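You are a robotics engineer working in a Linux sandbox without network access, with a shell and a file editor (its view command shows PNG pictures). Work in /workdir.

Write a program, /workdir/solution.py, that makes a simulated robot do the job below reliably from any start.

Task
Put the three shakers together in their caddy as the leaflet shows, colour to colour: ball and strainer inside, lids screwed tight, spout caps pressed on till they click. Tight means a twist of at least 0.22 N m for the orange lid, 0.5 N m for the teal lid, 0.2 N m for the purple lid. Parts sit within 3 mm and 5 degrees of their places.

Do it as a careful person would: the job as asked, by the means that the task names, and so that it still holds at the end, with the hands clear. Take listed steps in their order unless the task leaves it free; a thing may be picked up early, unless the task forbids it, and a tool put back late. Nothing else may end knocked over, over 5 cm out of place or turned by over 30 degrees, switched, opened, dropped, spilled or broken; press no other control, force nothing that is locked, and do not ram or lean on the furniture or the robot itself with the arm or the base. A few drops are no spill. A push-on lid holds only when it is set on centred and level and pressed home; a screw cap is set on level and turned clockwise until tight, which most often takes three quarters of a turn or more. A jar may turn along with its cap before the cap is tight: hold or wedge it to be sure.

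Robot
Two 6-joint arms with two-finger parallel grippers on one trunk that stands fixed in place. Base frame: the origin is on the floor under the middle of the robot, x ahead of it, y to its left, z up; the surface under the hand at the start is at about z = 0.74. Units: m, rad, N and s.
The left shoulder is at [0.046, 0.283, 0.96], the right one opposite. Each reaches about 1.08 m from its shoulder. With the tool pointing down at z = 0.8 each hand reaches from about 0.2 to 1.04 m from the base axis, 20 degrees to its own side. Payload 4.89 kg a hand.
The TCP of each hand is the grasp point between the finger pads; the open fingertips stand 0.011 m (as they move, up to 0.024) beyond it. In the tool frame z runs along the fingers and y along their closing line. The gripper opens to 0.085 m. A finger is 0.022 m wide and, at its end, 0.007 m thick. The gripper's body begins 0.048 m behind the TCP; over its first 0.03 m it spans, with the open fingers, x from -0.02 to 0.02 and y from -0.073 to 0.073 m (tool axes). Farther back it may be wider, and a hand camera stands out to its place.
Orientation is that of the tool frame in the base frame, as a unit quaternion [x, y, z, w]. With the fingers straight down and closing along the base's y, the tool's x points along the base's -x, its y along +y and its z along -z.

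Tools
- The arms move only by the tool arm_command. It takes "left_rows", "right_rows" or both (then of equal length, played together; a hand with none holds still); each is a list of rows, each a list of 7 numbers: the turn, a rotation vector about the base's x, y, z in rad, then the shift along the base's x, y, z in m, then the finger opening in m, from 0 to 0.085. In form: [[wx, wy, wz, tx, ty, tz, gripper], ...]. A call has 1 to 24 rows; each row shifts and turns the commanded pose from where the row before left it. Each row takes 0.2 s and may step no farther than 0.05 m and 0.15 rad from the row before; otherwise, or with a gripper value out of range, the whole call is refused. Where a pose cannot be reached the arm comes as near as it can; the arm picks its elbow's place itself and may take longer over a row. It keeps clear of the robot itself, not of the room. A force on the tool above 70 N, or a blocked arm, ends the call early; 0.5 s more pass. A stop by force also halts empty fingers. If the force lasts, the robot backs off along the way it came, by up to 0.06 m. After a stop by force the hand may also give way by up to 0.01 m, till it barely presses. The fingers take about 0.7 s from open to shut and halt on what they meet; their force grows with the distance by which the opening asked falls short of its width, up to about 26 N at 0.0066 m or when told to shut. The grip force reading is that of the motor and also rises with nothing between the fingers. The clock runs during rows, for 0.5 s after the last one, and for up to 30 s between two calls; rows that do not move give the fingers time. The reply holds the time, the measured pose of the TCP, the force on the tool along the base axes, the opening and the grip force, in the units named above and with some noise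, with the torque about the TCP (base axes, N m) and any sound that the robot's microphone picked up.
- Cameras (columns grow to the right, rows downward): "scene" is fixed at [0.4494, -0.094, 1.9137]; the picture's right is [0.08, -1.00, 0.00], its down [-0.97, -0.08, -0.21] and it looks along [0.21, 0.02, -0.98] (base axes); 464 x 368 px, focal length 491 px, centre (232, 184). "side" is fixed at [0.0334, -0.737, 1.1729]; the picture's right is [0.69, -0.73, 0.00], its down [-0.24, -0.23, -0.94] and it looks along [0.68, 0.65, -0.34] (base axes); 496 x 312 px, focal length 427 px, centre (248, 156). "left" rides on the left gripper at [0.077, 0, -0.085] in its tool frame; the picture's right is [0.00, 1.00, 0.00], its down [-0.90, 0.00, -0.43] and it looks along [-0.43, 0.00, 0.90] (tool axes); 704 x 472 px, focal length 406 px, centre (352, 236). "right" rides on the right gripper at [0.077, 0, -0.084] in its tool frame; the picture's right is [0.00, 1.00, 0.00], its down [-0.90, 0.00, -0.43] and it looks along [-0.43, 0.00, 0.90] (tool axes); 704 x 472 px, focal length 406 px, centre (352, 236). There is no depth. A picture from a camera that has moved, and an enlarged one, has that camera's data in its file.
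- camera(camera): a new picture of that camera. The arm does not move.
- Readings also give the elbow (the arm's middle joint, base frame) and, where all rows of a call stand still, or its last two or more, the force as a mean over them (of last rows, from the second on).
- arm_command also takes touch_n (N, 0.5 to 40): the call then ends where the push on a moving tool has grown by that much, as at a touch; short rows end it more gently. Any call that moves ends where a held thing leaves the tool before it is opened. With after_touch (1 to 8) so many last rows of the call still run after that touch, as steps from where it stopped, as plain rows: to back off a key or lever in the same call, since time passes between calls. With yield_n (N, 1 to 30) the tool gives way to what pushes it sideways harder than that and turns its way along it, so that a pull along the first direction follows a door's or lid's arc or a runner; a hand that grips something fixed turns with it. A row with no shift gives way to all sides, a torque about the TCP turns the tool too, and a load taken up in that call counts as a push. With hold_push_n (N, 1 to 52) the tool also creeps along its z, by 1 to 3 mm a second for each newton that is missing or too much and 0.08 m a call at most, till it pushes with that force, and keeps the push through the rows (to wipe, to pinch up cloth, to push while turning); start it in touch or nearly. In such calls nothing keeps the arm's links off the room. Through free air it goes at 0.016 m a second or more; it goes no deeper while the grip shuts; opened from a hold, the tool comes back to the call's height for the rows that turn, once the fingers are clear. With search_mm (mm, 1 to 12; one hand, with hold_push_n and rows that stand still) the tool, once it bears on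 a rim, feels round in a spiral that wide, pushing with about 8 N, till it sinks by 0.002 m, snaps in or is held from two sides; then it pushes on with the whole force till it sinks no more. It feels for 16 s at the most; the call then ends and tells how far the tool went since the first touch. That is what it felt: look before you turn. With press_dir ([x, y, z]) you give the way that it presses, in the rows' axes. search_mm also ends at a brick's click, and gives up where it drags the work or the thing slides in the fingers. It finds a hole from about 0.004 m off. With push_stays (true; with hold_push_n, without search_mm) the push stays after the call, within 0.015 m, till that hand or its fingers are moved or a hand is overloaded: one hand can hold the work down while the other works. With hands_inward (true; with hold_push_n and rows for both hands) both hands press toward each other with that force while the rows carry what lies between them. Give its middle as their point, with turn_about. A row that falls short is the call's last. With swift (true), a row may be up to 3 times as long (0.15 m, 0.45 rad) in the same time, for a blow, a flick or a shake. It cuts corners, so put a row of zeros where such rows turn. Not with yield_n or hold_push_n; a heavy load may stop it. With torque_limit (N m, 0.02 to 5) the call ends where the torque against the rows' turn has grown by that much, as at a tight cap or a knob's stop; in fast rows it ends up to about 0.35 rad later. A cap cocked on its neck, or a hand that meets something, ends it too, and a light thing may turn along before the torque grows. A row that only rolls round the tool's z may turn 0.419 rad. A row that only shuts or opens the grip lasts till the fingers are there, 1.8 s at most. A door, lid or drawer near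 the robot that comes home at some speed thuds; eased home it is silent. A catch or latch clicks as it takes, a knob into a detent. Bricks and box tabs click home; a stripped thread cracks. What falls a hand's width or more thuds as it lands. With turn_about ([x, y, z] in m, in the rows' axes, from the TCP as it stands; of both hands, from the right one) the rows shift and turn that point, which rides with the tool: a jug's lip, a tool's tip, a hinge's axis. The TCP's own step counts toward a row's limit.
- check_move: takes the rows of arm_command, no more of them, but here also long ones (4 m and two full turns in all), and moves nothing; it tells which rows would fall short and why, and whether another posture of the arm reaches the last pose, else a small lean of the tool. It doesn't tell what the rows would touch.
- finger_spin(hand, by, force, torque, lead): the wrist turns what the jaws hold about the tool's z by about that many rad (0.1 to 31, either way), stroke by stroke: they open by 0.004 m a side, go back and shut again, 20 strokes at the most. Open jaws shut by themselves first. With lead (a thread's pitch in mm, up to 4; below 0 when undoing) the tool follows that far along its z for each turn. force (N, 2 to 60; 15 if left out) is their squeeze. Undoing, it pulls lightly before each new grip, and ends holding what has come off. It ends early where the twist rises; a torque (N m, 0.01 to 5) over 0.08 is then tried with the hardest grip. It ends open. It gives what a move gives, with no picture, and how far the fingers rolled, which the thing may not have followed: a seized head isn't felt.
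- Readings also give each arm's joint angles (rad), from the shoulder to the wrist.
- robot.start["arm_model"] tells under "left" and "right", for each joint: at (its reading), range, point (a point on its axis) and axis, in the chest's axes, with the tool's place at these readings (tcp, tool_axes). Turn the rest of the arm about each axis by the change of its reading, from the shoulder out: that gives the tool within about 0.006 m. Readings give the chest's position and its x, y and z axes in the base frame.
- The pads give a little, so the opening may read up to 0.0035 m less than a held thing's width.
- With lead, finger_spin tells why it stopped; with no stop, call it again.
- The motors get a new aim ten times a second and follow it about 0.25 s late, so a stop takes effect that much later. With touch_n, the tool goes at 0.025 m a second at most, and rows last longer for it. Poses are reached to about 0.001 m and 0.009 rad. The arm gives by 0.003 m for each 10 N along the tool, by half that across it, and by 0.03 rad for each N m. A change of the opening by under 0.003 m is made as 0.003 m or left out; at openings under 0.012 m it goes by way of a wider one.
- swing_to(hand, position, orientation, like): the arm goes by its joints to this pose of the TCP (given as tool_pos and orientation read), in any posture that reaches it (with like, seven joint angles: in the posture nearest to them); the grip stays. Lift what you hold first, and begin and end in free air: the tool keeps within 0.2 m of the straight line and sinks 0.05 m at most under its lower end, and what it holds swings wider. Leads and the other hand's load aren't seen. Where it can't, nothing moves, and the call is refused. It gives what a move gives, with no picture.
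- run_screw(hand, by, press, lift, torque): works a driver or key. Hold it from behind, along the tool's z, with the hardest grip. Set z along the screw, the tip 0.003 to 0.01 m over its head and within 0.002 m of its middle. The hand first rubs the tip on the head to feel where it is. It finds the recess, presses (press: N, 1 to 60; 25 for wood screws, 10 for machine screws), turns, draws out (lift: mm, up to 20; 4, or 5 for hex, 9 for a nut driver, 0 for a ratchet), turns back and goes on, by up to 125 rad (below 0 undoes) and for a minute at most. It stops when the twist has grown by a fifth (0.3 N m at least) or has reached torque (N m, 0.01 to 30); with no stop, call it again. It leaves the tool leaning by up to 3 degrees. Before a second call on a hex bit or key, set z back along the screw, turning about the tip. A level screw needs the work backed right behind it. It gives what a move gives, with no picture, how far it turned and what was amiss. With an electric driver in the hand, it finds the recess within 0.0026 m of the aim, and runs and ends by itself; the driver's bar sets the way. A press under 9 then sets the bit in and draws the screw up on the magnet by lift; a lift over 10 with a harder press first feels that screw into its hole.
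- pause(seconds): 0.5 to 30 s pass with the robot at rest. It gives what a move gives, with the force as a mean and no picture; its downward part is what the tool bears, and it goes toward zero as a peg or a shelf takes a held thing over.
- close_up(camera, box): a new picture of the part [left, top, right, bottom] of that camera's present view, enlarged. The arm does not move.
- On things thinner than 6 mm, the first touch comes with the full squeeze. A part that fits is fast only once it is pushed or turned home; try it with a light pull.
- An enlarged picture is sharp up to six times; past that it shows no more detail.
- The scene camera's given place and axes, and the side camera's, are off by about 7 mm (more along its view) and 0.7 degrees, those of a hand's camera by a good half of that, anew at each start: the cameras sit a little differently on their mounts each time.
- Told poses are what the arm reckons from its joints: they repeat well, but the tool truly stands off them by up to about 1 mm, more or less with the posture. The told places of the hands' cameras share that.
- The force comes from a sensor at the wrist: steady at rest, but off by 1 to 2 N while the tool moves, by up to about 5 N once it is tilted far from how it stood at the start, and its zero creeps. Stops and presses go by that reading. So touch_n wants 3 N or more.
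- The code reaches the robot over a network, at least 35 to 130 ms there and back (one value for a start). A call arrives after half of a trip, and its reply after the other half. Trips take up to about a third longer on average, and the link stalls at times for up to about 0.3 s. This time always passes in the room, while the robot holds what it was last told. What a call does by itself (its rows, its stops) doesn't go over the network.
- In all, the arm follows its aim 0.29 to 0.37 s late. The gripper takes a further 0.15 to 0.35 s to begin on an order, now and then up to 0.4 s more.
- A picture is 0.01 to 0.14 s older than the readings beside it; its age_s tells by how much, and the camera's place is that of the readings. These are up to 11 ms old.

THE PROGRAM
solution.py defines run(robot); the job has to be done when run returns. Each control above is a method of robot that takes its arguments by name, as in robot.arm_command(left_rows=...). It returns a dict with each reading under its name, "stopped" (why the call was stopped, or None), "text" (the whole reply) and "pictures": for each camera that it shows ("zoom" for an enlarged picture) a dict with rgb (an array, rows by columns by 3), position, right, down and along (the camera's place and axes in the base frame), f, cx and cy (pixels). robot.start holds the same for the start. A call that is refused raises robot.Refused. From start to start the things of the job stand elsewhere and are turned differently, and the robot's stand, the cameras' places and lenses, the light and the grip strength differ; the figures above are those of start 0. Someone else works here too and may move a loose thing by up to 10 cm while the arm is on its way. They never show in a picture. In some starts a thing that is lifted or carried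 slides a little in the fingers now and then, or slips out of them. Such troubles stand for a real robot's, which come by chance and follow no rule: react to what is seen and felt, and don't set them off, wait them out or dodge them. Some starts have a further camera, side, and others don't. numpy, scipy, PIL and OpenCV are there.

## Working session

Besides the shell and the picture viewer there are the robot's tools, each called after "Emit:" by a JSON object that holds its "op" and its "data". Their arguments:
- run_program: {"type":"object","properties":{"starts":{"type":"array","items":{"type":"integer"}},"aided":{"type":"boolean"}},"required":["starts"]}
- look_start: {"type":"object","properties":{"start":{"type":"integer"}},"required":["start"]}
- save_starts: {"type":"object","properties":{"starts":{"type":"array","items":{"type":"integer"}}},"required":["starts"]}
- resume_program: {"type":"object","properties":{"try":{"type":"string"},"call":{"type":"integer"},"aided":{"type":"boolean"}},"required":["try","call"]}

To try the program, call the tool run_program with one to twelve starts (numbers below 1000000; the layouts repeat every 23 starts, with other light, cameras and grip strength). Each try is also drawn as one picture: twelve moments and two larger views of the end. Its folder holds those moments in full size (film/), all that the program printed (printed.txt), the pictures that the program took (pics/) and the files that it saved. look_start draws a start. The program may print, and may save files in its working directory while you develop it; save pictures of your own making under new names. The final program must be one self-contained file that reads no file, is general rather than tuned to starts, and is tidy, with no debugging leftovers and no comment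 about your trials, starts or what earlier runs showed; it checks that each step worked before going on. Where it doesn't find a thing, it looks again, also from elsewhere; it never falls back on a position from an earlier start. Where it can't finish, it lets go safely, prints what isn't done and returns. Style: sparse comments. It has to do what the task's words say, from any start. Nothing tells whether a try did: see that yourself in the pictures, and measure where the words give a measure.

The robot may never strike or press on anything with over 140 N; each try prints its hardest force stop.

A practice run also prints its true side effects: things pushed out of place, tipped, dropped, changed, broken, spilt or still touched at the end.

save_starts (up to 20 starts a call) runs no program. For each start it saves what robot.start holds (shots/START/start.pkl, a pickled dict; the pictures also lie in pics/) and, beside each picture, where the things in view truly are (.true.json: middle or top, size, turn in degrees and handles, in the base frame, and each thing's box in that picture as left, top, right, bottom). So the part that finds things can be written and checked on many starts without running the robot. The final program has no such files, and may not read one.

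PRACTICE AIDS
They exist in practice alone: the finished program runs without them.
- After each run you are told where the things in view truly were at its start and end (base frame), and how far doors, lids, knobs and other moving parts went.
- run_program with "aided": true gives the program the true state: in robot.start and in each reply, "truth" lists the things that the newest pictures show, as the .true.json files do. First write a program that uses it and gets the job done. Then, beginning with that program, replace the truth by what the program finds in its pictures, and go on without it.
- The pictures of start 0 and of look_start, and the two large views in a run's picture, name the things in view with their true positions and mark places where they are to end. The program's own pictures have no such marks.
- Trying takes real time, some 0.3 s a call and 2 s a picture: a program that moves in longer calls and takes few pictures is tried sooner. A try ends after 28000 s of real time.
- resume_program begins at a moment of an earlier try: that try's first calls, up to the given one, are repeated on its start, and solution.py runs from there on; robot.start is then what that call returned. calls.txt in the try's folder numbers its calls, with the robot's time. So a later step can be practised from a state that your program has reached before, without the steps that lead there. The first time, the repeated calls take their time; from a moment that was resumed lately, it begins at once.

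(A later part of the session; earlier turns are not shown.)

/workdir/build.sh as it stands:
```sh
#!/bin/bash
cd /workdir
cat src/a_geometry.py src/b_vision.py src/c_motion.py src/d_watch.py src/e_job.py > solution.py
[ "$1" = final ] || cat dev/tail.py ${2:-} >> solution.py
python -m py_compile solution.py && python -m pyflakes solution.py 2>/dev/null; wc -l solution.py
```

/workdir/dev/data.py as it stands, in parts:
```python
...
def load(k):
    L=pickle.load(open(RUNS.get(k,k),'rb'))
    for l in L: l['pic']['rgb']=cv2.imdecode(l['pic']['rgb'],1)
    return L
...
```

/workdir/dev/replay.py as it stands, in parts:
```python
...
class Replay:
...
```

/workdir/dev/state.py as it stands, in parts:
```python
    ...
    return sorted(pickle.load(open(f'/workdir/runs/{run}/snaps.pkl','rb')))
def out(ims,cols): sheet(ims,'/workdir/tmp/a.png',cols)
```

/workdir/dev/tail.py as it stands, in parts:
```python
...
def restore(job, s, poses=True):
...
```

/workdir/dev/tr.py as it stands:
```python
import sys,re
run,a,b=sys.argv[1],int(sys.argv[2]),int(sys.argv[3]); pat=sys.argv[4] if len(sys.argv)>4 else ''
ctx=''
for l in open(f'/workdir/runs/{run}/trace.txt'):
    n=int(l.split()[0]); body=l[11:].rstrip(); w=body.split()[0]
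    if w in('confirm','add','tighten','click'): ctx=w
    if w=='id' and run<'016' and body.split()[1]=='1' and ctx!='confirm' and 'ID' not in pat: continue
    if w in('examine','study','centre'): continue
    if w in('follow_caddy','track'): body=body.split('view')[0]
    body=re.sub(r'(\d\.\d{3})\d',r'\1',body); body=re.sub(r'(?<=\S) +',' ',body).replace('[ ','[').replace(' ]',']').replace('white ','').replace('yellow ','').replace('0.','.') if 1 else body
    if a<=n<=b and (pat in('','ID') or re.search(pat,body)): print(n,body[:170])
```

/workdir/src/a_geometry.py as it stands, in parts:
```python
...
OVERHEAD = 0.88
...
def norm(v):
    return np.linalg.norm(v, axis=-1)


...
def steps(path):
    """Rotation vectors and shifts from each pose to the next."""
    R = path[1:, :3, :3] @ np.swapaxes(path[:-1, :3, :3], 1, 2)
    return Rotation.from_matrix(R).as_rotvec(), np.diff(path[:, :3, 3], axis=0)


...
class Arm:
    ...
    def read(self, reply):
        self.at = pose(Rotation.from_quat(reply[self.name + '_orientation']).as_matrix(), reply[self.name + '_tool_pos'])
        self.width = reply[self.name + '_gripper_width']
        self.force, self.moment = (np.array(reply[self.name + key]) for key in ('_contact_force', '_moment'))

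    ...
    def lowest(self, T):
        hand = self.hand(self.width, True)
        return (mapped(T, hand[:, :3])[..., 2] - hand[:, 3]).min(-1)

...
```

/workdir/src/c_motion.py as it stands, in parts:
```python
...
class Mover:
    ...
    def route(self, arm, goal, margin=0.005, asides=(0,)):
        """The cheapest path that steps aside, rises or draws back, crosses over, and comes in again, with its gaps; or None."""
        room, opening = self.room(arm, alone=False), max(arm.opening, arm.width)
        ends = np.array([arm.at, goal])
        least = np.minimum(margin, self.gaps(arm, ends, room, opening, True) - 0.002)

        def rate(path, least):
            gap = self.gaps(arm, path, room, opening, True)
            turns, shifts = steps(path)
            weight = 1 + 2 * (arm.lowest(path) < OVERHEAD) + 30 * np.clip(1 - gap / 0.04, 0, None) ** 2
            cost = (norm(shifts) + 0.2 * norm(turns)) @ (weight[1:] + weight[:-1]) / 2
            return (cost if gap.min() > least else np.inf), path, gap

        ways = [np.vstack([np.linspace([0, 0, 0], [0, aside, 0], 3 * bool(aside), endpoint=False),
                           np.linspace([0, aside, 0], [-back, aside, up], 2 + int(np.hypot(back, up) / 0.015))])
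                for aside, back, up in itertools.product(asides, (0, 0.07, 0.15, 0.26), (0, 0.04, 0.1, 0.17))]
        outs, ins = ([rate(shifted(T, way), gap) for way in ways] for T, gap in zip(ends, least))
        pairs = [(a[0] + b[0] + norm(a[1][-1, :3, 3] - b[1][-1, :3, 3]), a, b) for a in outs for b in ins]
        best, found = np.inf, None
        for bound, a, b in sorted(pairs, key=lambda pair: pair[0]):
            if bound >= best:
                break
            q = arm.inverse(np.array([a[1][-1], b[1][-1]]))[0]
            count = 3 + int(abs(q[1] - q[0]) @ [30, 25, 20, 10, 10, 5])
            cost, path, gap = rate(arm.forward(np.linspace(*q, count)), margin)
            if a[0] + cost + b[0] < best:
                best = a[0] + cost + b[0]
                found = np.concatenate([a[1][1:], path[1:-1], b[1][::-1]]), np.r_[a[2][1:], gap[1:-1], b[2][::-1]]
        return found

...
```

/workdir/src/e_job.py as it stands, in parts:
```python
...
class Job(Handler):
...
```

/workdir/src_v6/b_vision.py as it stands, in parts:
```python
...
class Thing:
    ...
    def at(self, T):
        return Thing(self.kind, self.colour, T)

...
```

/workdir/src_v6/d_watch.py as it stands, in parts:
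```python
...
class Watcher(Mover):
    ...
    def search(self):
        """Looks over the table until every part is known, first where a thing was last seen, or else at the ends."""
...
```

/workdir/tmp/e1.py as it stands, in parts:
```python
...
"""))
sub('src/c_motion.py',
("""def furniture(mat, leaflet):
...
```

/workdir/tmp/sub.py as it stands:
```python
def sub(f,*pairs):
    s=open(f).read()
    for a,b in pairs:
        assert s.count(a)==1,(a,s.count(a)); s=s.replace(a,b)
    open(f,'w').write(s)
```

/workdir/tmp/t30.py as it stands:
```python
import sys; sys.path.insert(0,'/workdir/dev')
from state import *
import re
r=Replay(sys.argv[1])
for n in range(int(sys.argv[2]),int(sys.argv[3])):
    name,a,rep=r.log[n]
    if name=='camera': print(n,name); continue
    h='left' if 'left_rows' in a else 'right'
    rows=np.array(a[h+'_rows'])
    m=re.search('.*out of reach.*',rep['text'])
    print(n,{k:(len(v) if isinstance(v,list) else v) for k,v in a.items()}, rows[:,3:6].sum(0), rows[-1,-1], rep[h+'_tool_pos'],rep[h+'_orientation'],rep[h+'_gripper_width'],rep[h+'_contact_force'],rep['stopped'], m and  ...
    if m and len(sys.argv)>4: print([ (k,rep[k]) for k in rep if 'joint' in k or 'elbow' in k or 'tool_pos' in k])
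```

Emit:
{"op": "run_program", "data": {"starts": [70019,70022,70025,70014,70015,70016,70017,70020,70021,70024,70026,70029]}}

```text
start 70019: the program ran to its end; ended at 1048 s after 577 calls; force stops 0; side effects: none; picture: runs/033_start70019/film.png
truly, at the start (base frame, m): shaker caddy middle [0.582, -0.126, 0.766], turned -90.0 degrees; orange shaker cup middle [0.516, 0.385, 0.795], turned 22.0 degrees; mixing ball middle [0.769, -0.561, 0.755], turned -134.0 degrees; white strainer middle [0.872, 0.159, 0.751], turned 46.0 degrees; teal shaker cup middle [0.499, 0.061, 0.803], turned 93.0 degrees; mixing ball middle [0.543, -0.616, 0.755], turned -105.0 degrees; white strainer middle [0.466, 0.303, 0.759], turned 84.0 degrees; purple shaker cup middle [0.558, 0.162, 0.803], turned -112.0 degrees; mixing ball middle [0.659, -0.211, 0.763], turned 147.0 degrees; white strainer middle [0.451, 0.136, 0.757], turned 84.0 degrees; orange lid middle [0.608, -0.638, 0.762], turned -12.0 degrees; orange spout cap middle [0.524, -0.39, 0.757], turned -63.0 degrees; teal lid middle [0.67, -0.408, 0.77], turned -54.0 degrees; teal spout cap middle [0.477, -0.437, 0.757], turned 172.0 degrees; purple lid middle [0.488, -0.309, 0.77], turned 3.0 degrees; purple spout cap middle [0.463, -0.184, 0.757], turned 133.0 degrees
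truly, at the end (base frame, m): shaker caddy middle [0.584, -0.125, 0.766], turned -90.0 degrees; orange shaker cup middle [0.585, -0.031, 0.809], turned -148.0 degrees; mixing ball middle [0.582, -0.031, 0.773], turned 94.0 degrees; white strainer middle [0.584, -0.123, 0.867], turned -162.0 degrees; teal shaker cup middle [0.584, -0.124, 0.809], turned -118.0 degrees; mixing ball middle [0.589, -0.12, 0.773], turned 64.0 degrees; white strainer middle [0.584, -0.219, 0.867], turned -49.0 degrees; purple shaker cup middle [0.584, -0.22, 0.809], turned 133.0 degrees; mixing ball middle [0.587, -0.214, 0.773], turned -54.0 degrees; white strainer middle [0.586, -0.03, 0.867], turned -22.0 degrees; orange lid middle [0.585, -0.031, 0.874], turned 39.0 degrees; orange spout cap middle [0.585, -0.031, 0.893], turned -64.0 degrees; teal lid middle [0.584, -0.124, 0.875], turned -121.0 degrees; teal spout cap middle [0.584, -0.124, 0.893], turned 180.0 degrees; purple lid middle [0.584, -0.22, 0.874], turned 26.0 degrees; purple spout cap middle [0.584, -0.22, 0.893], turned 108.0 degrees
orange shaker: done, lid tight at 0.79 N m
teal shaker: done, lid tight at 0.89 N m
purple shaker: done, lid tight at 0.79 N m
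[sim 1048 s, calls 578, pictures 116, real 1616 s, cpu 124 s]

start 70022: the program ran to its end; ended at 1145 s after 582 calls; force stops 0; side effects: none; picture: runs/033_start70022/film.png
truly, at the start (base frame, m): shaker caddy middle [0.595, -0.17, 0.766], turned -90.0 degrees; orange shaker cup middle [0.391, -0.028, 0.766], turned 89.0 degrees; mixing ball middle [0.611, -0.489, 0.767], turned -179.0 degrees; white strainer middle [0.677, 0.137, 0.759], turned 42.0 degrees; teal shaker cup middle [0.595, 0.022, 0.803], turned 132.0 degrees; mixing ball middle [0.48, -0.201, 0.763], turned 105.0 degrees; white strainer middle [0.676, 0.266, 0.758], turned 79.0 degrees; purple shaker cup middle [0.688, -0.018, 0.803], turned 88.0 degrees; mixing ball middle [0.755, -0.613, 0.755], turned 64.0 degrees; white strainer middle [0.492, 0.133, 0.759], turned 102.0 degrees; orange lid middle [0.46, -0.374, 0.768], turned 6.0 degrees; orange spout cap middle [0.466, -0.598, 0.753], turned 75.0 degrees; teal lid middle [0.456, -0.461, 0.767], turned -80.0 degrees; teal spout cap middle [0.666, -0.257, 0.757], turned 21.0 degrees; purple lid middle [0.644, -0.624, 0.767], turned 141.0 degrees; purple spout cap middle [0.51, -0.648, 0.749], turned -176.0 degrees
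truly, at the end (base frame, m): shaker caddy middle [0.596, -0.169, 0.766], turned -90.0 degrees; orange shaker cup middle [0.597, -0.073, 0.809], turned 62.0 degrees; mixing ball middle [0.597, -0.258, 0.773], turned 96.0 degrees; white strainer middle [0.597, -0.263, 0.867], turned -8.0 degrees; teal shaker cup middle [0.597, -0.168, 0.809], turned 45.0 degrees; mixing ball middle [0.602, -0.07, 0.773], turned -74.0 degrees; white strainer middle [0.597, -0.072, 0.867], turned -48.0 degrees; purple shaker cup middle [0.597, -0.264, 0.809], turned 35.0 degrees; mixing ball middle [0.597, -0.162, 0.773], turned -6.0 degrees; white strainer middle [0.597, -0.168, 0.867], turned 40.0 degrees; orange lid middle [0.597, -0.073, 0.874], turned 0.0 degrees; orange spout cap middle [0.597, -0.073, 0.893], turned 68.0 degrees; teal lid middle [0.597, -0.168, 0.875], turned -8.0 degrees; teal spout cap middle [0.597, -0.168, 0.893], turned -115.0 degrees; purple lid middle [0.597, -0.264, 0.874], turned -111.0 degrees; purple spout cap middle [0.597, -0.264, 0.893], turned -152.0 degrees
orange shaker: done, lid tight at 0.78 N m
teal shaker: done, lid tight at 0.88 N m
purple shaker: done, lid tight at 0.72 N m
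[sim 1145 s, calls 583, pictures 126, real 1731 s, cpu 151 s]

start 70025: the program ran to its end; ended at 1057 s after 596 calls; force stops 0; side effects: none; picture: runs/033_start70025/film.png
truly, at the start (base frame, m): shaker caddy middle [0.595, -0.17, 0.766], turned -90.0 degrees; orange shaker cup middle [0.487, 0.255, 0.803], turned -23.0 degrees; mixing ball middle [0.684, -0.657, 0.755], turned -106.0 degrees; white strainer middle [0.582, 0.222, 0.759], turned -42.0 degrees; teal shaker cup middle [0.692, 0.307, 0.795], turned 163.0 degrees; mixing ball middle [0.687, -0.362, 0.763], turned -10.0 degrees; white strainer middle [0.483, -0.055, 0.759], turned -133.0 degrees; purple shaker cup middle [0.843, 0.172, 0.795], turned 119.0 degrees; mixing ball middle [0.55, -0.586, 0.763], turned 30.0 degrees; white strainer middle [0.655, 0.089, 0.759], turned -60.0 degrees; orange lid middle [0.472, -0.593, 0.767], turned -12.0 degrees; orange spout cap middle [0.672, -0.402, 0.757], turned 69.0 degrees; teal lid middle [0.877, -0.428, 0.762], turned -137.0 degrees; teal spout cap middle [0.496, -0.34, 0.757], turned 54.0 degrees; purple lid middle [0.502, -0.221, 0.77], turned 98.0 degrees; purple spout cap middle [0.79, -0.47, 0.749], turned -35.0 degrees
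truly, at the end (base frame, m): shaker caddy middle [0.595, -0.17, 0.766], turned -90.0 degrees; orange shaker cup middle [0.597, -0.075, 0.809], turned -149.0 degrees; mixing ball middle [0.598, -0.077, 0.773], turned 126.0 degrees; white strainer middle [0.595, -0.265, 0.867], turned -151.0 degrees; teal shaker cup middle [0.596, -0.17, 0.809], turned -97.0 degrees; mixing ball middle [0.596, -0.266, 0.773], turned 164.0 degrees; white strainer middle [0.596, -0.169, 0.867], turned 44.0 degrees; purple shaker cup middle [0.595, -0.264, 0.809], turned 23.0 degrees; mixing ball middle [0.598, -0.163, 0.773], turned 173.0 degrees; white strainer middle [0.598, -0.076, 0.867], turned 178.0 degrees; orange lid middle [0.597, -0.075, 0.874], turned 44.0 degrees; orange spout cap middle [0.597, -0.075, 0.893], turned 63.0 degrees; teal lid middle [0.596, -0.17, 0.875], turned -131.0 degrees; teal spout cap middle [0.596, -0.17, 0.893], turned 43.0 degrees; purple lid middle [0.595, -0.264, 0.874], turned 115.0 degrees; purple spout cap middle [0.595, -0.264, 0.893], turned -30.0 degrees
orange shaker: done, lid tight at 0.92 N m
teal shaker: done, lid tight at 0.80 N m
purple shaker: done, lid tight at 0.82 N m
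[sim 1057 s, calls 597, pictures 120, real 1692 s, cpu 140 s]

start 70014: the program ran to its end; ended at 1020 s after 564 calls; force stops 0; side effects: none; picture: runs/033_start70014/film.png
truly, at the start (base frame, m): shaker caddy middle [0.584, -0.152, 0.766], turned -91.0 degrees; orange shaker cup middle [0.584, 0.24, 0.803], turned 74.0 degrees; mixing ball middle [0.518, -0.389, 0.763], turned -104.0 degrees; white strainer middle [0.525, 0.047, 0.759], turned -55.0 degrees; teal shaker cup middle [0.672, 0.253, 0.803], turned 156.0 degrees; mixing ball middle [0.709, -0.412, 0.763], turned -115.0 degrees; white strainer middle [0.42, -0.027, 0.751], turned -173.0 degrees; purple shaker cup middle [0.658, 0.088, 0.803], turned -53.0 degrees; mixing ball middle [0.63, -0.415, 0.763], turned 120.0 degrees; white strainer middle [0.512, 0.154, 0.759], turned 110.0 degrees; orange lid middle [0.657, -0.49, 0.77], turned -154.0 degrees; orange spout cap middle [0.664, -0.235, 0.757], turned 87.0 degrees; teal lid middle [0.766, -0.52, 0.762], turned -144.0 degrees; teal spout cap middle [0.676, -0.337, 0.757], turned -128.0 degrees; purple lid middle [0.493, -0.661, 0.762], turned -176.0 degrees; purple spout cap middle [0.538, -0.327, 0.757], turned -169.0 degrees
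truly, at the end (base frame, m): shaker caddy middle [0.584, -0.153, 0.766], turned -92.0 degrees; orange shaker cup middle [0.588, -0.057, 0.809], turned -55.0 degrees; mixing ball middle [0.59, -0.155, 0.773], turned 88.0 degrees; white strainer middle [0.588, -0.058, 0.867], turned -159.0 degrees; teal shaker cup middle [0.584, -0.152, 0.809], turned 42.0 degrees; mixing ball middle [0.58, -0.254, 0.773], turned 100.0 degrees; white strainer middle [0.582, -0.247, 0.867], turned 93.0 degrees; purple shaker cup middle [0.583, -0.248, 0.809], turned -171.0 degrees; mixing ball middle [0.587, -0.06, 0.773], turned -8.0 degrees; white strainer middle [0.584, -0.152, 0.867], turned -16.0 degrees; orange lid middle [0.588, -0.057, 0.874], turned -144.0 degrees; orange spout cap middle [0.588, -0.057, 0.893], turned -39.0 degrees; teal lid middle [0.584, -0.152, 0.875], turned -114.0 degrees; teal spout cap middle [0.584, -0.152, 0.893], turned -135.0 degrees; purple lid middle [0.583, -0.248, 0.874], turned -111.0 degrees; purple spout cap middle [0.583, -0.248, 0.893], turned 177.0 degrees
the purple lid has moved
orange shaker: done, lid tight at 0.63 N m
teal shaker: done, lid tight at 0.89 N m
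purple shaker: done, lid tight at 0.64 N m
[sim 1020 s, calls 565, pictures 125, real 1548 s, cpu 149 s]

start 70015: the program ran to its end; ended at 1033 s after 547 calls; force stops 0; side effects: none; picture: runs/033_start70015/film.png
truly, at the start (base frame, m): shaker caddy middle [0.645, -0.07, 0.766], turned -90.0 degrees; orange shaker cup middle [0.865, 0.284, 0.795], turned -67.0 degrees; mixing ball middle [0.568, -0.421, 0.763], turned -4.0 degrees; white strainer middle [0.476, 0.102, 0.751], turned -115.0 degrees; teal shaker cup middle [0.707, 0.333, 0.803], turned -104.0 degrees; mixing ball middle [0.596, -0.534, 0.755], turned -18.0 degrees; white strainer middle [0.544, -0.024, 0.759], turned -38.0 degrees; purple shaker cup middle [0.746, 0.062, 0.803], turned -76.0 degrees; mixing ball middle [0.509, -0.423, 0.755], turned 96.0 degrees; white strainer middle [0.581, 0.355, 0.759], turned -132.0 degrees; orange lid middle [0.734, -0.499, 0.77], turned 28.0 degrees; orange spout cap middle [0.597, -0.474, 0.757], turned -14.0 degrees; teal lid middle [0.748, -0.267, 0.77], turned 96.0 degrees; teal spout cap middle [0.543, -0.49, 0.757], turned 116.0 degrees; purple lid middle [0.758, -0.362, 0.77], turned 81.0 degrees; purple spout cap middle [0.54, -0.118, 0.757], turned -62.0 degrees
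truly, at the end (base frame, m): shaker caddy middle [0.646, -0.071, 0.766], turned -90.0 degrees; orange shaker cup middle [0.648, 0.025, 0.809], turned 124.0 degrees; mixing ball middle [0.652, -0.072, 0.773], turned -159.0 degrees; white strainer middle [0.647, 0.025, 0.867], turned 130.0 degrees; teal shaker cup middle [0.647, -0.071, 0.809], turned 81.0 degrees; mixing ball middle [0.644, -0.17, 0.773], turned -130.0 degrees; white strainer middle [0.646, -0.071, 0.867], turned -145.0 degrees; purple shaker cup middle [0.647, -0.165, 0.809], turned 167.0 degrees; mixing ball middle [0.648, 0.019, 0.773], turned -47.0 degrees; white strainer middle [0.646, -0.165, 0.867], turned 93.0 degrees; orange lid middle [0.648, 0.025, 0.874], turned 63.0 degrees; orange spout cap middle [0.648, 0.025, 0.893], turned -8.0 degrees; teal lid middle [0.647, -0.071, 0.875], turned 95.0 degrees; teal spout cap middle [0.647, -0.071, 0.893], turned 125.0 degrees; purple lid middle [0.647, -0.165, 0.874], turned 78.0 degrees; purple spout cap middle [0.647, -0.165, 0.893], turned -92.0 degrees
the fingers missed the white strainer
orange shaker: done, lid tight at 0.67 N m
teal shaker: done, lid tight at 0.88 N m
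purple shaker: done, lid tight at 0.81 N m
[sim 1033 s, calls 548, pictures 118, real 1604 s, cpu 148 s]

start 70016: the program ran to its end; ended at 1028 s after 542 calls; force stops 0; side effects: none; picture: runs/033_start70016/film.png
truly, at the start (base frame, m): shaker caddy middle [0.595, -0.07, 0.766], turned -90.0 degrees; orange shaker cup middle [0.637, 0.304, 0.803], turned -15.0 degrees; mixing ball middle [0.676, -0.032, 0.763], turned 133.0 degrees; white strainer middle [0.529, 0.115, 0.759], turned -166.0 degrees; teal shaker cup middle [0.523, 0.436, 0.795], turned 137.0 degrees; mixing ball middle [0.585, -0.451, 0.767], turned -57.0 degrees; white strainer middle [0.477, -0.049, 0.759], turned -126.0 degrees; purple shaker cup middle [0.66, 0.118, 0.803], turned 104.0 degrees; mixing ball middle [0.541, -0.248, 0.763], turned 91.0 degrees; white strainer middle [0.529, 0.31, 0.759], turned 14.0 degrees; orange lid middle [0.734, -0.525, 0.767], turned -171.0 degrees; orange spout cap middle [0.755, -0.394, 0.753], turned -44.0 degrees; teal lid middle [0.688, -0.275, 0.77], turned -90.0 degrees; teal spout cap middle [0.55, -0.355, 0.757], turned 12.0 degrees; purple lid middle [0.397, -0.261, 0.762], turned 88.0 degrees; purple spout cap middle [0.601, -0.241, 0.757], turned 96.0 degrees
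truly, at the end (base frame, m): shaker caddy middle [0.596, -0.071, 0.766], turned -90.0 degrees; orange shaker cup middle [0.598, 0.024, 0.809], turned -176.0 degrees; mixing ball middle [0.598, -0.167, 0.773], turned 22.0 degrees; white strainer middle [0.595, -0.07, 0.867], turned 75.0 degrees; teal shaker cup middle [0.596, -0.071, 0.809], turned -17.0 degrees; mixing ball middle [0.59, -0.069, 0.773], turned 150.0 degrees; white strainer middle [0.597, 0.024, 0.867], turned 139.0 degrees; purple shaker cup middle [0.597, -0.166, 0.809], turned -41.0 degrees; mixing ball middle [0.597, 0.019, 0.773], turned -71.0 degrees; white strainer middle [0.596, -0.167, 0.867], turned -119.0 degrees; orange lid middle [0.598, 0.024, 0.874], turned -154.0 degrees; orange spout cap middle [0.598, 0.024, 0.893], turned -42.0 degrees; teal lid middle [0.596, -0.071, 0.875], turned -72.0 degrees; teal spout cap middle [0.596, -0.071, 0.893], turned 5.0 degrees; purple lid middle [0.597, -0.166, 0.874], turned 67.0 degrees; purple spout cap middle [0.597, -0.166, 0.893], turned 63.0 degrees
orange shaker: done, lid tight at 0.64 N m
teal shaker: done, lid tight at 0.91 N m
purple shaker: done, lid tight at 0.59 N m
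[sim 1028 s, calls 543, pictures 115, real 1559 s, cpu 136 s]

start 70017: the program ran to its end; ended at 1101 s after 569 calls; force stops 0; side effects: none; picture: runs/033_start70017/film.png
truly, at the start (base frame, m): shaker caddy middle [0.695, 0.03, 0.766], turned -90.0 degrees; orange shaker cup middle [0.496, 0.122, 0.766], turned 89.0 degrees; mixing ball middle [0.55, -0.139, 0.755], turned 172.0 degrees; white strainer middle [0.486, 0.208, 0.751], turned 21.0 degrees; teal shaker cup middle [0.789, 0.445, 0.803], turned -90.0 degrees; mixing ball middle [0.728, -0.119, 0.763], turned -17.0 degrees; white strainer middle [0.648, 0.25, 0.759], turned -23.0 degrees; purple shaker cup middle [0.712, 0.444, 0.803], turned 13.0 degrees; mixing ball middle [0.839, -0.331, 0.763], turned -99.0 degrees; white strainer middle [0.752, 0.359, 0.759], turned -74.0 degrees; orange lid middle [0.673, -0.415, 0.768], turned 75.0 degrees; orange spout cap middle [0.838, -0.437, 0.749], turned 153.0 degrees; teal lid middle [0.788, -0.175, 0.77], turned -90.0 degrees; teal spout cap middle [0.565, -0.309, 0.753], turned -163.0 degrees; purple lid middle [0.764, -0.322, 0.77], turned -178.0 degrees; purple spout cap middle [0.564, -0.354, 0.753], turned -61.0 degrees
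truly, at the end (base frame, m): shaker caddy middle [0.696, 0.029, 0.766], turned -90.0 degrees; orange shaker cup middle [0.697, 0.124, 0.809], turned 145.0 degrees; mixing ball middle [0.698, 0.118, 0.773], turned -2.0 degrees; white strainer middle [0.697, -0.067, 0.867], turned -92.0 degrees; teal shaker cup middle [0.696, 0.028, 0.809], turned 104.0 degrees; mixing ball middle [0.699, -0.072, 0.773], turned -163.0 degrees; white strainer middle [0.697, 0.123, 0.867], turned -158.0 degrees; purple shaker cup middle [0.696, -0.067, 0.809], turned -167.0 degrees; mixing ball middle [0.7, 0.024, 0.773], turned 86.0 degrees; white strainer middle [0.696, 0.028, 0.867], turned 129.0 degrees; orange lid middle [0.697, 0.124, 0.874], turned 78.0 degrees; orange spout cap middle [0.697, 0.124, 0.893], turned 159.0 degrees; teal lid middle [0.696, 0.028, 0.875], turned -113.0 degrees; teal spout cap middle [0.696, 0.028, 0.893], turned -172.0 degrees; purple lid middle [0.696, -0.067, 0.874], turned -149.0 degrees; purple spout cap middle [0.696, -0.067, 0.893], turned -109.0 degrees
orange shaker: done, lid tight at 0.80 N m
teal shaker: done, lid tight at 0.89 N m
purple shaker: done, lid tight at 0.70 N m
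[sim 1101 s, calls 570, pictures 118, real 1702 s, cpu 145 s]

start 70020: the program ran to its end; ended at 1946 s after 1023 calls; force stops 0; side effects: sh cap2 on the floor; picture: runs/033_start70020/film.png
truly, at the start (base frame, m): shaker caddy middle [0.638, -0.121, 0.766], turned -89.0 degrees; orange shaker cup middle [0.546, -0.115, 0.803], turned 148.0 degrees; mixing ball middle [0.578, -0.43, 0.763], turned 39.0 degrees; white strainer middle [0.502, 0.211, 0.756], turned -98.0 degrees; teal shaker cup middle [0.823, 0.242, 0.795], turned 159.0 degrees; mixing ball middle [0.79, -0.404, 0.763], turned 23.0 degrees; white strainer middle [0.441, -0.004, 0.751], turned -1.0 degrees; purple shaker cup middle [0.668, 0.104, 0.803], turned 27.0 degrees; mixing ball middle [0.537, -0.274, 0.763], turned -70.0 degrees; white strainer middle [0.708, 0.289, 0.759], turned -170.0 degrees; orange lid middle [0.506, -0.435, 0.768], turned -92.0 degrees; orange spout cap middle [0.894, -0.529, 0.749], turned -172.0 degrees; teal lid middle [0.738, -0.309, 0.77], turned 116.0 degrees; teal spout cap middle [0.724, -0.417, 0.757], turned 17.0 degrees; purple lid middle [0.58, -0.627, 0.762], turned 73.0 degrees; purple spout cap middle [0.722, -0.147, 0.757], turned -142.0 degrees
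truly, at the end (base frame, m): shaker caddy middle [0.639, -0.121, 0.766], turned -90.0 degrees; orange shaker cup middle [0.639, -0.027, 0.809], turned 45.0 degrees; mixing ball middle [0.644, -0.216, 0.773], turned -103.0 degrees; white strainer middle [0.639, -0.027, 0.867], turned 142.0 degrees; teal shaker cup middle [0.639, -0.121, 0.809], turned -15.0 degrees; mixing ball middle [0.643, -0.022, 0.773], turned -122.0 degrees; white strainer middle [0.642, -0.216, 0.867], turned -103.0 degrees; purple shaker cup middle [0.641, -0.216, 0.809], turned -92.0 degrees; mixing ball middle [0.64, -0.114, 0.773], turned 118.0 degrees; white strainer middle [0.639, -0.121, 0.867], turned 44.0 degrees; orange lid middle [0.639, -0.027, 0.874], turned -61.0 degrees; orange spout cap middle [0.639, -0.027, 0.893], turned -166.0 degrees; teal lid middle [0.639, -0.121, 0.875], turned 137.0 degrees; teal spout cap middle [0.639, -0.121, 0.893], turned 17.0 degrees; purple lid middle [0.641, -0.216, 0.874], turned 99.0 degrees; purple spout cap middle [1.531, -0.843, 0.013], turned -138.0 degrees
the right arm stopped in row 18 (right hand): the held thing left the tool; the commanded pose is now the measured one
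orange shaker: done, lid tight at 0.79 N m
teal shaker: done, lid tight at 0.90 N m
purple shaker: not done: cap, click
[sim 1946 s, calls 1024, pictures 317, real 2507 s, cpu 317 s]

start 70021: the program ran to its end; ended at 1179 s after 608 calls; force stops 0; side effects: none; picture: runs/033_start70021/film.png
truly, at the start (base frame, m): shaker caddy middle [0.595, 0.03, 0.766], turned -90.0 degrees; orange shaker cup middle [0.508, 0.536, 0.795], turned 48.0 degrees; mixing ball middle [0.44, -0.15, 0.755], turned -44.0 degrees; white strainer middle [0.863, 0.396, 0.751], turned 28.0 degrees; teal shaker cup middle [0.813, 0.511, 0.795], turned -56.0 degrees; mixing ball middle [0.495, 0.06, 0.763], turned -160.0 degrees; white strainer middle [0.598, 0.257, 0.759], turned 150.0 degrees; purple shaker cup middle [0.84, 0.292, 0.766], turned -86.0 degrees; mixing ball middle [0.741, -0.098, 0.763], turned 129.0 degrees; white strainer middle [0.506, 0.251, 0.759], turned 175.0 degrees; orange lid middle [0.683, -0.412, 0.768], turned 26.0 degrees; orange spout cap middle [0.572, -0.451, 0.749], turned -65.0 degrees; teal lid middle [0.722, -0.264, 0.77], turned 110.0 degrees; teal spout cap middle [0.714, -0.04, 0.757], turned 117.0 degrees; purple lid middle [0.451, -0.074, 0.767], turned 92.0 degrees; purple spout cap middle [0.647, -0.321, 0.757], turned 94.0 degrees
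truly, at the end (base frame, m): shaker caddy middle [0.596, 0.03, 0.766], turned -90.0 degrees; orange shaker cup middle [0.598, 0.125, 0.809], turned -109.0 degrees; mixing ball middle [0.599, 0.123, 0.773], turned 124.0 degrees; white strainer middle [0.597, 0.125, 0.867], turned -114.0 degrees; teal shaker cup middle [0.597, 0.029, 0.809], turned 117.0 degrees; mixing ball middle [0.6, -0.07, 0.773], turned 89.0 degrees; white strainer middle [0.596, 0.029, 0.867], turned 11.0 degrees; purple shaker cup middle [0.597, -0.065, 0.809], turned -97.0 degrees; mixing ball middle [0.596, 0.023, 0.773], turned -45.0 degrees; white strainer middle [0.597, -0.065, 0.867], turned 47.0 degrees; orange lid middle [0.598, 0.125, 0.874], turned 34.0 degrees; orange spout cap middle [0.598, 0.125, 0.893], turned -64.0 degrees; teal lid middle [0.597, 0.029, 0.875], turned 132.0 degrees; teal spout cap middle [0.597, 0.029, 0.893], turned 69.0 degrees; purple lid middle [0.597, -0.065, 0.874], turned 90.0 degrees; purple spout cap middle [0.597, -0.065, 0.893], turned 86.0 degrees
the fingers missed the white strainer
orange shaker: done, lid tight at 0.71 N m
teal shaker: done, lid tight at 0.89 N m
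purple shaker: done, lid tight at 0.66 N m
[sim 1179 s, calls 609, pictures 133, real 1743 s, cpu 164 s]

start 70024: the program ran to its end; ended at 1061 s after 570 calls; force stops 0; side effects: none; picture: runs/033_start70024/film.png
truly, at the start (base frame, m): shaker caddy middle [0.645, -0.07, 0.766], turned -90.0 degrees; orange shaker cup middle [0.617, 0.174, 0.803], turned -116.0 degrees; mixing ball middle [0.669, -0.528, 0.755], turned -96.0 degrees; white strainer middle [0.675, 0.446, 0.751], turned -123.0 degrees; teal shaker cup middle [0.611, 0.293, 0.803], turned 73.0 degrees; mixing ball middle [0.75, -0.244, 0.763], turned 83.0 degrees; white strainer middle [0.55, 0.45, 0.751], turned 1.0 degrees; purple shaker cup middle [0.742, 0.093, 0.803], turned 123.0 degrees; mixing ball middle [0.811, -0.46, 0.755], turned 174.0 degrees; white strainer middle [0.858, 0.262, 0.751], turned 8.0 degrees; orange lid middle [0.808, -0.327, 0.768], turned 97.0 degrees; orange spout cap middle [0.71, -0.414, 0.757], turned -107.0 degrees; teal lid middle [0.385, -0.273, 0.762], turned 167.0 degrees; teal spout cap middle [0.516, -0.445, 0.754], turned -160.0 degrees; purple lid middle [0.745, -0.115, 0.77], turned 76.0 degrees; purple spout cap middle [0.549, 0.036, 0.757], turned 142.0 degrees
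truly, at the end (base frame, m): shaker caddy middle [0.645, -0.07, 0.766], turned -90.0 degrees; orange shaker cup middle [0.647, 0.025, 0.809], turned 117.0 degrees; mixing ball middle [0.652, -0.17, 0.773], turned -178.0 degrees; white strainer middle [0.647, -0.166, 0.867], turned 84.0 degrees; teal shaker cup middle [0.645, -0.069, 0.809], turned -105.0 degrees; mixing ball middle [0.648, -0.064, 0.773], turned -94.0 degrees; white strainer middle [0.645, -0.069, 0.867], turned -167.0 degrees; purple shaker cup middle [0.647, -0.166, 0.809], turned -4.0 degrees; mixing ball middle [0.65, 0.031, 0.773], turned 32.0 degrees; white strainer middle [0.646, 0.026, 0.867], turned -131.0 degrees; orange lid middle [0.647, 0.025, 0.874], turned 84.0 degrees; orange spout cap middle [0.647, 0.025, 0.893], turned -111.0 degrees; teal lid middle [0.645, -0.069, 0.875], turned 170.0 degrees; teal spout cap middle [0.645, -0.069, 0.893], turned -177.0 degrees; purple lid middle [0.647, -0.166, 0.874], turned -67.0 degrees; purple spout cap middle [0.647, -0.166, 0.893], turned -171.0 degrees
the fingers missed the teal cap
the teal cap is not where it was
orange shaker: done, lid tight at 0.61 N m
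teal shaker: done, lid tight at 0.88 N m
purple shaker: done, lid tight at 0.60 N m
[sim 1061 s, calls 571, pictures 119, real 1668 s, cpu 152 s]

start 70026: the program ran to its end; ended at 1024 s after 552 calls; force stops 0; side effects: none; picture: runs/033_start70026/film.png
truly, at the start (base frame, m): shaker caddy middle [0.595, -0.12, 0.766], turned -90.0 degrees; orange shaker cup middle [0.48, -0.058, 0.803], turned 153.0 degrees; mixing ball middle [0.489, -0.377, 0.763], turned 94.0 degrees; white strainer middle [0.849, 0.13, 0.751], turned -90.0 degrees; teal shaker cup middle [0.394, 0.135, 0.766], turned 87.0 degrees; mixing ball middle [0.441, -0.356, 0.755], turned 81.0 degrees; white strainer middle [0.703, -0.014, 0.759], turned 176.0 degrees; purple shaker cup middle [0.43, 0.359, 0.795], turned 61.0 degrees; mixing ball middle [0.495, -0.313, 0.763], turned 114.0 degrees; white strainer middle [0.631, 0.318, 0.757], turned 42.0 degrees; orange lid middle [0.746, -0.554, 0.767], turned -137.0 degrees; orange spout cap middle [0.756, -0.426, 0.753], turned -47.0 degrees; teal lid middle [0.693, -0.31, 0.77], turned 100.0 degrees; teal spout cap middle [0.546, -0.352, 0.757], turned -103.0 degrees; purple lid middle [0.488, -0.549, 0.768], turned -87.0 degrees; purple spout cap middle [0.349, -0.224, 0.749], turned -112.0 degrees
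truly, at the end (base frame, m): shaker caddy middle [0.596, -0.12, 0.766], turned -90.0 degrees; orange shaker cup middle [0.597, -0.026, 0.809], turned 53.0 degrees; mixing ball middle [0.599, -0.22, 0.773], turned -48.0 degrees; white strainer middle [0.598, -0.025, 0.867], turned 170.0 degrees; teal shaker cup middle [0.597, -0.12, 0.809], turned 44.0 degrees; mixing ball middle [0.597, -0.026, 0.773], turned -64.0 degrees; white strainer middle [0.596, -0.215, 0.867], turned 66.0 degrees; purple shaker cup middle [0.596, -0.214, 0.809], turned -68.0 degrees; mixing ball middle [0.602, -0.119, 0.773], turned -67.0 degrees; white strainer middle [0.596, -0.12, 0.867], turned -97.0 degrees; orange lid middle [0.597, -0.026, 0.874], turned -97.0 degrees; orange spout cap middle [0.597, -0.026, 0.893], turned -49.0 degrees; teal lid middle [0.597, -0.12, 0.875], turned 94.0 degrees; teal spout cap middle [0.597, -0.12, 0.893], turned -115.0 degrees; purple lid middle [0.596, -0.214, 0.874], turned -37.0 degrees; purple spout cap middle [0.596, -0.214, 0.893], turned -149.0 degrees
orange shaker: done, lid tight at 0.77 N m
teal shaker: done, lid tight at 0.90 N m
purple shaker: done, lid tight at 0.59 N m
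[sim 1024 s, calls 553, pictures 118, real 1502 s, cpu 141 s]

start 70029: the program ran to its end; ended at 1112 s after 581 calls; force stops 0; side effects: none; picture: runs/033_start70029/film.png
truly, at the start (base frame, m): shaker caddy middle [0.595, -0.07, 0.766], turned -90.0 degrees; orange shaker cup middle [0.822, 0.233, 0.766], turned 96.0 degrees; mixing ball middle [0.487, -0.073, 0.763], turned -22.0 degrees; white strainer middle [0.481, 0.017, 0.759], turned -29.0 degrees; teal shaker cup middle [0.732, 0.291, 0.803], turned 163.0 degrees; mixing ball middle [0.76, -0.472, 0.755], turned -25.0 degrees; white strainer middle [0.331, 0.05, 0.751], turned -109.0 degrees; purple shaker cup middle [0.658, 0.147, 0.803], turned 54.0 degrees; mixing ball middle [0.454, -0.27, 0.755], turned -174.0 degrees; white strainer middle [0.686, 0.426, 0.751], turned 48.0 degrees; orange lid middle [0.682, -0.363, 0.77], turned 75.0 degrees; orange spout cap middle [0.384, -0.431, 0.749], turned 158.0 degrees; teal lid middle [0.403, -0.186, 0.762], turned -29.0 degrees; teal spout cap middle [0.466, -0.468, 0.754], turned 157.0 degrees; purple lid middle [0.822, -0.392, 0.762], turned -100.0 degrees; purple spout cap middle [0.695, -0.453, 0.757], turned 77.0 degrees
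truly, at the end (base frame, m): shaker caddy middle [0.596, -0.069, 0.766], turned -90.0 degrees; orange shaker cup middle [0.598, 0.027, 0.809], turned -134.0 degrees; mixing ball middle [0.601, 0.032, 0.773], turned 140.0 degrees; white strainer middle [0.596, -0.163, 0.867], turned -128.0 degrees; teal shaker cup middle [0.596, -0.068, 0.809], turned 14.0 degrees; mixing ball middle [0.598, -0.156, 0.773], turned -175.0 degrees; white strainer middle [0.595, -0.068, 0.867], turned 139.0 degrees; purple shaker cup middle [0.596, -0.163, 0.809], turned -100.0 degrees; mixing ball middle [0.597, -0.062, 0.773], turned 10.0 degrees; white strainer middle [0.598, 0.027, 0.867], turned -95.0 degrees; orange lid middle [0.598, 0.027, 0.874], turned 104.0 degrees; orange spout cap middle [0.598, 0.027, 0.893], turned 159.0 degrees; teal lid middle [0.596, -0.068, 0.875], turned -70.0 degrees; teal spout cap middle [0.596, -0.068, 0.893], turned 133.0 degrees; purple lid middle [0.596, -0.163, 0.874], turned -93.0 degrees; purple spout cap middle [0.596, -0.163, 0.893], turned 78.0 degrees
orange shaker: done, lid tight at 0.68 N m
teal shaker: done, lid tight at 0.89 N m
purple shaker: done, lid tight at 0.68 N m
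[sim 1112 s, calls 582, pictures 121, real 1722 s, cpu 142 s]
```

```bash
cd /workdir; export OMP_NUM_THREADS=1; cp -r src src_v7; grep -n "left the tool" runs/033_start70020/trace.txt | head -2; n=$(grep "left the tool" runs/033_start70020/trace.txt | head -1 | awk '{print $1}'); python dev/tr.py 033_start70020 $((n-14)) $((n+3)); python tmp/t30.py 033_start70020 $((n-5)) $((n+2)); cat > tmp/t38.py <<'E'
import pickle,glob,re,numpy as np
for f in sorted(glob.glob('/workdir/runs/0*/log.pkl')):
    if f.split('/')[-2]<'017': continue
    L=pickle.load(open(f,'rb')); T=open(f.replace('log.pkl','trace.txt')).read().split('\n')
    for n,(name,a,r) in enumerate(L[1:],1):
        if name!='arm_command' or not isinstance(r,dict): continue
        h='left' if 'left_rows' in a else 'right'
        if r['stopped'] and 'left the tool' in r['stopped']:
            row=int(re.search(r'row (\d+)',r['stopped'])[1]); rows=np.array(a[h+'_rows'])
            what=[l for l in T if l and int(l[:5])<=n and ' pick ' in l]; what=re.search(r'<(\w+ \w+)',what[-1])[1] if what else ''
            print(f.split('/')[-2],n,what,r[h+'_tool_pos'],'row',row,'of',len(rows),'v',np.round(rows[row-1,3:6]/0.2,2))
E
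python tmp/t38.py
```

```text
355: 533  989.5        STOP stopped in row 18 (right hand): the held thing left the tool; the commanded pose is now the measured one
357: 533  989.5     !!! the right arm stopped in row 18 (right hand): the held thing left the tool; the commanded pose is now the measured one
521      id 1 <teal cap [.638 -.121 .892] tilt 1.8 sh .75> lead 9
521      -> True
521    -> True
521  add cap [purple]
521    pick right <purple cap [.725 -.148 .752] tilt 3.2 sh .88>
525        id 2 <purple cap [.721 -.146 .757] tilt 1.9 sh .87> lead 14
525        = <purple cap [.721 -.146 .757] tilt 1.9 sh .87>
531      forget <purple cap [.721 -.147 .757] tilt .0 sh .87>
532    aim right purple
533         STOP stopped in row 18 (right hand): the held thing left the tool; the commanded pose is now the measured one
533         HEARD : thud stopped in row 18 (right hand): the held th
533      !!! the right arm stopped in row 18 (right hand): the held thing left the tool; the commanded pose is now the measured one
534     HEARD : thud, thud, thud
534  add cap [purple]
534    confirm right purple cap
528 camera
529 {'right_rows': 2} [-0.0061 -0.0007 -0.014 ] 0.041499999999999995 [0.7409, -0.1311, 0.8303] [-0.343, 0.923, -0.058, -0.164] 0.042 [-0.9, 0.0, 0.6] None None
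530 {'right_rows': 13, 'touch_n': 6} [-0.0151 -0.012  -0.0521] 0.041499999999999995 [0.7248, -0.1425, 0.7788] [-0.345, 0.922, -0.063, -0.161] 0.042 [-0.9, 0.3, 0.9] None None
531 {'right_rows': 1} [0. 0. 0.] 0.0 [0.7248, -0.1425, 0.7788] [-0.345, 0.922, -0.063, -0.161] 0.0252 [-0.6, 0.2, 0.7] None None
532 {'right_rows': 5} [0.   0.   0.06] 0.0 [0.7246, -0.1425, 0.8386] [-0.345, 0.922, -0.063, -0.161] 0.0252 [-1.2, 0.2, 0.1] None None
533 {'right_rows': 24} [-0.0481 -0.0935  0.1191] 0.0 [0.5294, -0.236, 1.0144] [0.254, 0.951, 0.045, -0.17] 0.0 [-0.6, -0.3, 0.2] stopped in row 18 (right hand): the held thing left the tool; the commanded pose is now the measured one None
534 {'right_rows': 2} [0. 0. 0.] 0.0 [0.5293, -0.2361, 1.0144] [0.256, 0.951, 0.045, -0.169] 0.0 [-0.5, 0.0, 0.6] None None
021_start234 185 white strainer [0.6317, -0.0684, 0.9324] row 11 of 11 v [0. 0. 0.]
021_start240 73 purple cup [0.6867, -0.016, 0.906] row 5 of 5 v [0. 0. 0.]
021_start241 84 purple cup [0.7691, 0.1541, 1.0111] row 14 of 14 v [-0.02 -0.16  0.  ]
021_start249 81 purple cup [0.7608, -0.1774, 1.0108] row 7 of 14 v [-0.04 -0.08  0.  ]
023_start273 61 orange cup [0.5757, 0.0018, 1.0189] row 10 of 15 v [ 0.07 -0.1  -0.1 ]
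023_start273 112 orange cup [0.3614, 0.0862, 0.846] row 5 of 5 v [0. 0. 0.]
024_start1026 40 purple cup [0.6542, 0.1245, 1.0832] row 15 of 15 v [ 0.05 -0.15 -0.  ]
025_start1018 222 white strainer [0.4593, 0.224, 0.8406] row 5 of 5 v [0. 0. 0.]
025_start1022 97 orange cup [0.3394, -0.0649, 0.8988] row 5 of 5 v [0. 0. 0.]
025_start1030 65 orange cup [0.4006, 0.1872, 0.8321] row 5 of 5 v [0. 0. 0.]
025_start1030 151 teal cup [0.4737, 0.0513, 0.9664] row 9 of 14 v [-0.01  0.01  0.03]
027_start50007 105 orange cup [0.5486, 0.073, 1.0208] row 8 of 18 v [0.15 0.05 0.02]
027_start50014 208 white strainer [0.8589, 0.2607, 0.8364] row 5 of 5 v [0. 0. 0.]
027_start50016 40 purple cup [0.5428, 0.2903, 1.0567] row 8 of 15 v [ 0.11 -0.1   0.05]
027_start50016 114 purple cup [0.6064, 0.1193, 1.0885] row 13 of 14 v [ 0.08 -0.14  0.01]
027_start50016 323 white strainer [0.6332, -0.026, 0.9314] row 18 of 18 v [0. 0. 0.]
027_start50022 189 white strainer [0.643, 0.034, 0.9771] row 11 of 21 v [ 0.06 -0.15  0.  ]
029_start50020 139 teal cup [0.4519, 0.0848, 0.8978] row 5 of 5 v [0. 0. 0.]
029_start50024 60 purple cup [0.5196, 0.3487, 1.0033] row 4 of 15 v [ 0.09 -0.08  0.07]
029_start50024 196 white strainer [0.5954, -0.2146, 0.9108] row 6 of 7 v [ 0.    0.   -0.03]
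032_start70019 66 teal cup [0.54, 0.0113, 1.0495] row 8 of 16 v [ 0.08 -0.11 -0.07]
032_start70019 112 orange cup [0.6193, -0.0299, 0.9141] row 22 of 22 v [0. 0. 0.]
033_start70020 533 purple cap [0.5294, -0.236, 1.0144] row 18 of 24 v [ 0.14  0.   -0.06]
```

```bash
cd /workdir; export OMP_NUM_THREADS=1; cat > tmp/t39.py <<'E'
import sys,glob,re,os,time,collections; sys.path.insert(0,'/workdir/dev')
from state import *
M=sys.modules['state']; D=collections.defaultdict(list)
for f in sorted(glob.glob('/workdir/runs/033*/trace.txt')):
    run=f.split('/')[-2]; L=open(f).read().split('\n'); r=Replay(run); S=pickle.load(open(f'/workdir/runs/{run}/snaps.pkl','rb'))
    for i,l in enumerate(L[:-2]):
        m=re.search(r' aim (\w+) ',l)
        if m and 'examine' in L[i+1]:
            job=Job(r); restore(job,S[int(L[i+1][:5])]); arm=getattr(job,m[1]); goal=arm.at.copy(); arm.read(r.log[int(l[:5])][2])
            t0=time.process_time(); found=job.route(arm,goal) or job.route(arm,goal,0.002,np.linspace(-0.04,0.04,5))
            if found is None: print('none',run,l[:5]); continue
            path,gap=found; low=arm.lowest(path); tu,sh=steps(path); w=np.maximum(norm(sh)/np.clip(0.05+5*gap[1:],0.06,0.16),norm(tu)/0.72)
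            D[arm.held.kind].append((low[1:]@w/w.sum(),low.max(),w.sum(),gap.min(),norm(sh[:,:2])@(low[1:]<0.87),time.process_time()-t0))
for k,v in D.items(): v=np.array(v); print(k,len(v),'mean',v.mean(0),'max height',v[:,1].max().round(3),'min gap',v[:,3].min().round(3))
E
python tmp/t39.py; cat > tmp/e2.py <<'E'
import sys; sys.path.insert(0,'/workdir/tmp')
from sub import sub
sub('src/c_motion.py',
("""            weight = 1 + 2 * (arm.lowest(path) < OVERHEAD) + 30 * np.clip(1 - gap / 0.04, 0, None) ** 2
""","""            height = arm.lowest(path) - OVERHEAD
            weight = 1 + np.where(height < 0, 2, 15 * height * bool(arm.held)) + 30 * np.clip(1 - gap / 0.04, 0, None) ** 2
"""),
("(0, 0.04, 0.1, 0.17))]","(0, 0.04, 0.085, 0.125, 0.17))]"))
E
python tmp/e2.py; python tmp/t39.py
```

```text
cup 36 mean [0.8851 0.9248 3.6732 0.0179 0.0629 0.4599] max height 0.973 min gap 0.017
ball 36 mean [0.903  0.928  2.842  0.0228 0.0146 0.3035] max height 0.971 min gap 0.016
strainer 36 mean [0.9049 0.9298 2.8982 0.0293 0.0188 0.477 ] max height 0.978 min gap 0.02
lid 36 mean [0.9154 0.9455 3.2469 0.02   0.0208 0.4812] max height 0.997 min gap 0.019
cap 35 mean [0.916  0.9533 3.128  0.0296 0.0189 0.3917] max height 1.092 min gap 0.013
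cup 36 mean [0.8708 0.8992 3.4132 0.0179 0.0811 0.7244] max height 0.972 min gap 0.017
ball 36 mean [0.891  0.9123 2.6395 0.0227 0.0146 0.4567] max height 0.927 min gap 0.016
strainer 36 mean [0.8923 0.9082 2.6629 0.0292 0.0191 0.7666] max height 0.934 min gap 0.02
lid 36 mean [0.8997 0.9231 2.9896 0.02   0.0202 1.0672] max height 0.938 min gap 0.019
cap 35 mean [0.9027 0.9368 2.9143 0.0296 0.0313 0.8057] max height 0.962 min gap 0.013
```

```bash
cd /workdir; ./build.sh
```

```text
1662 solution.py
```

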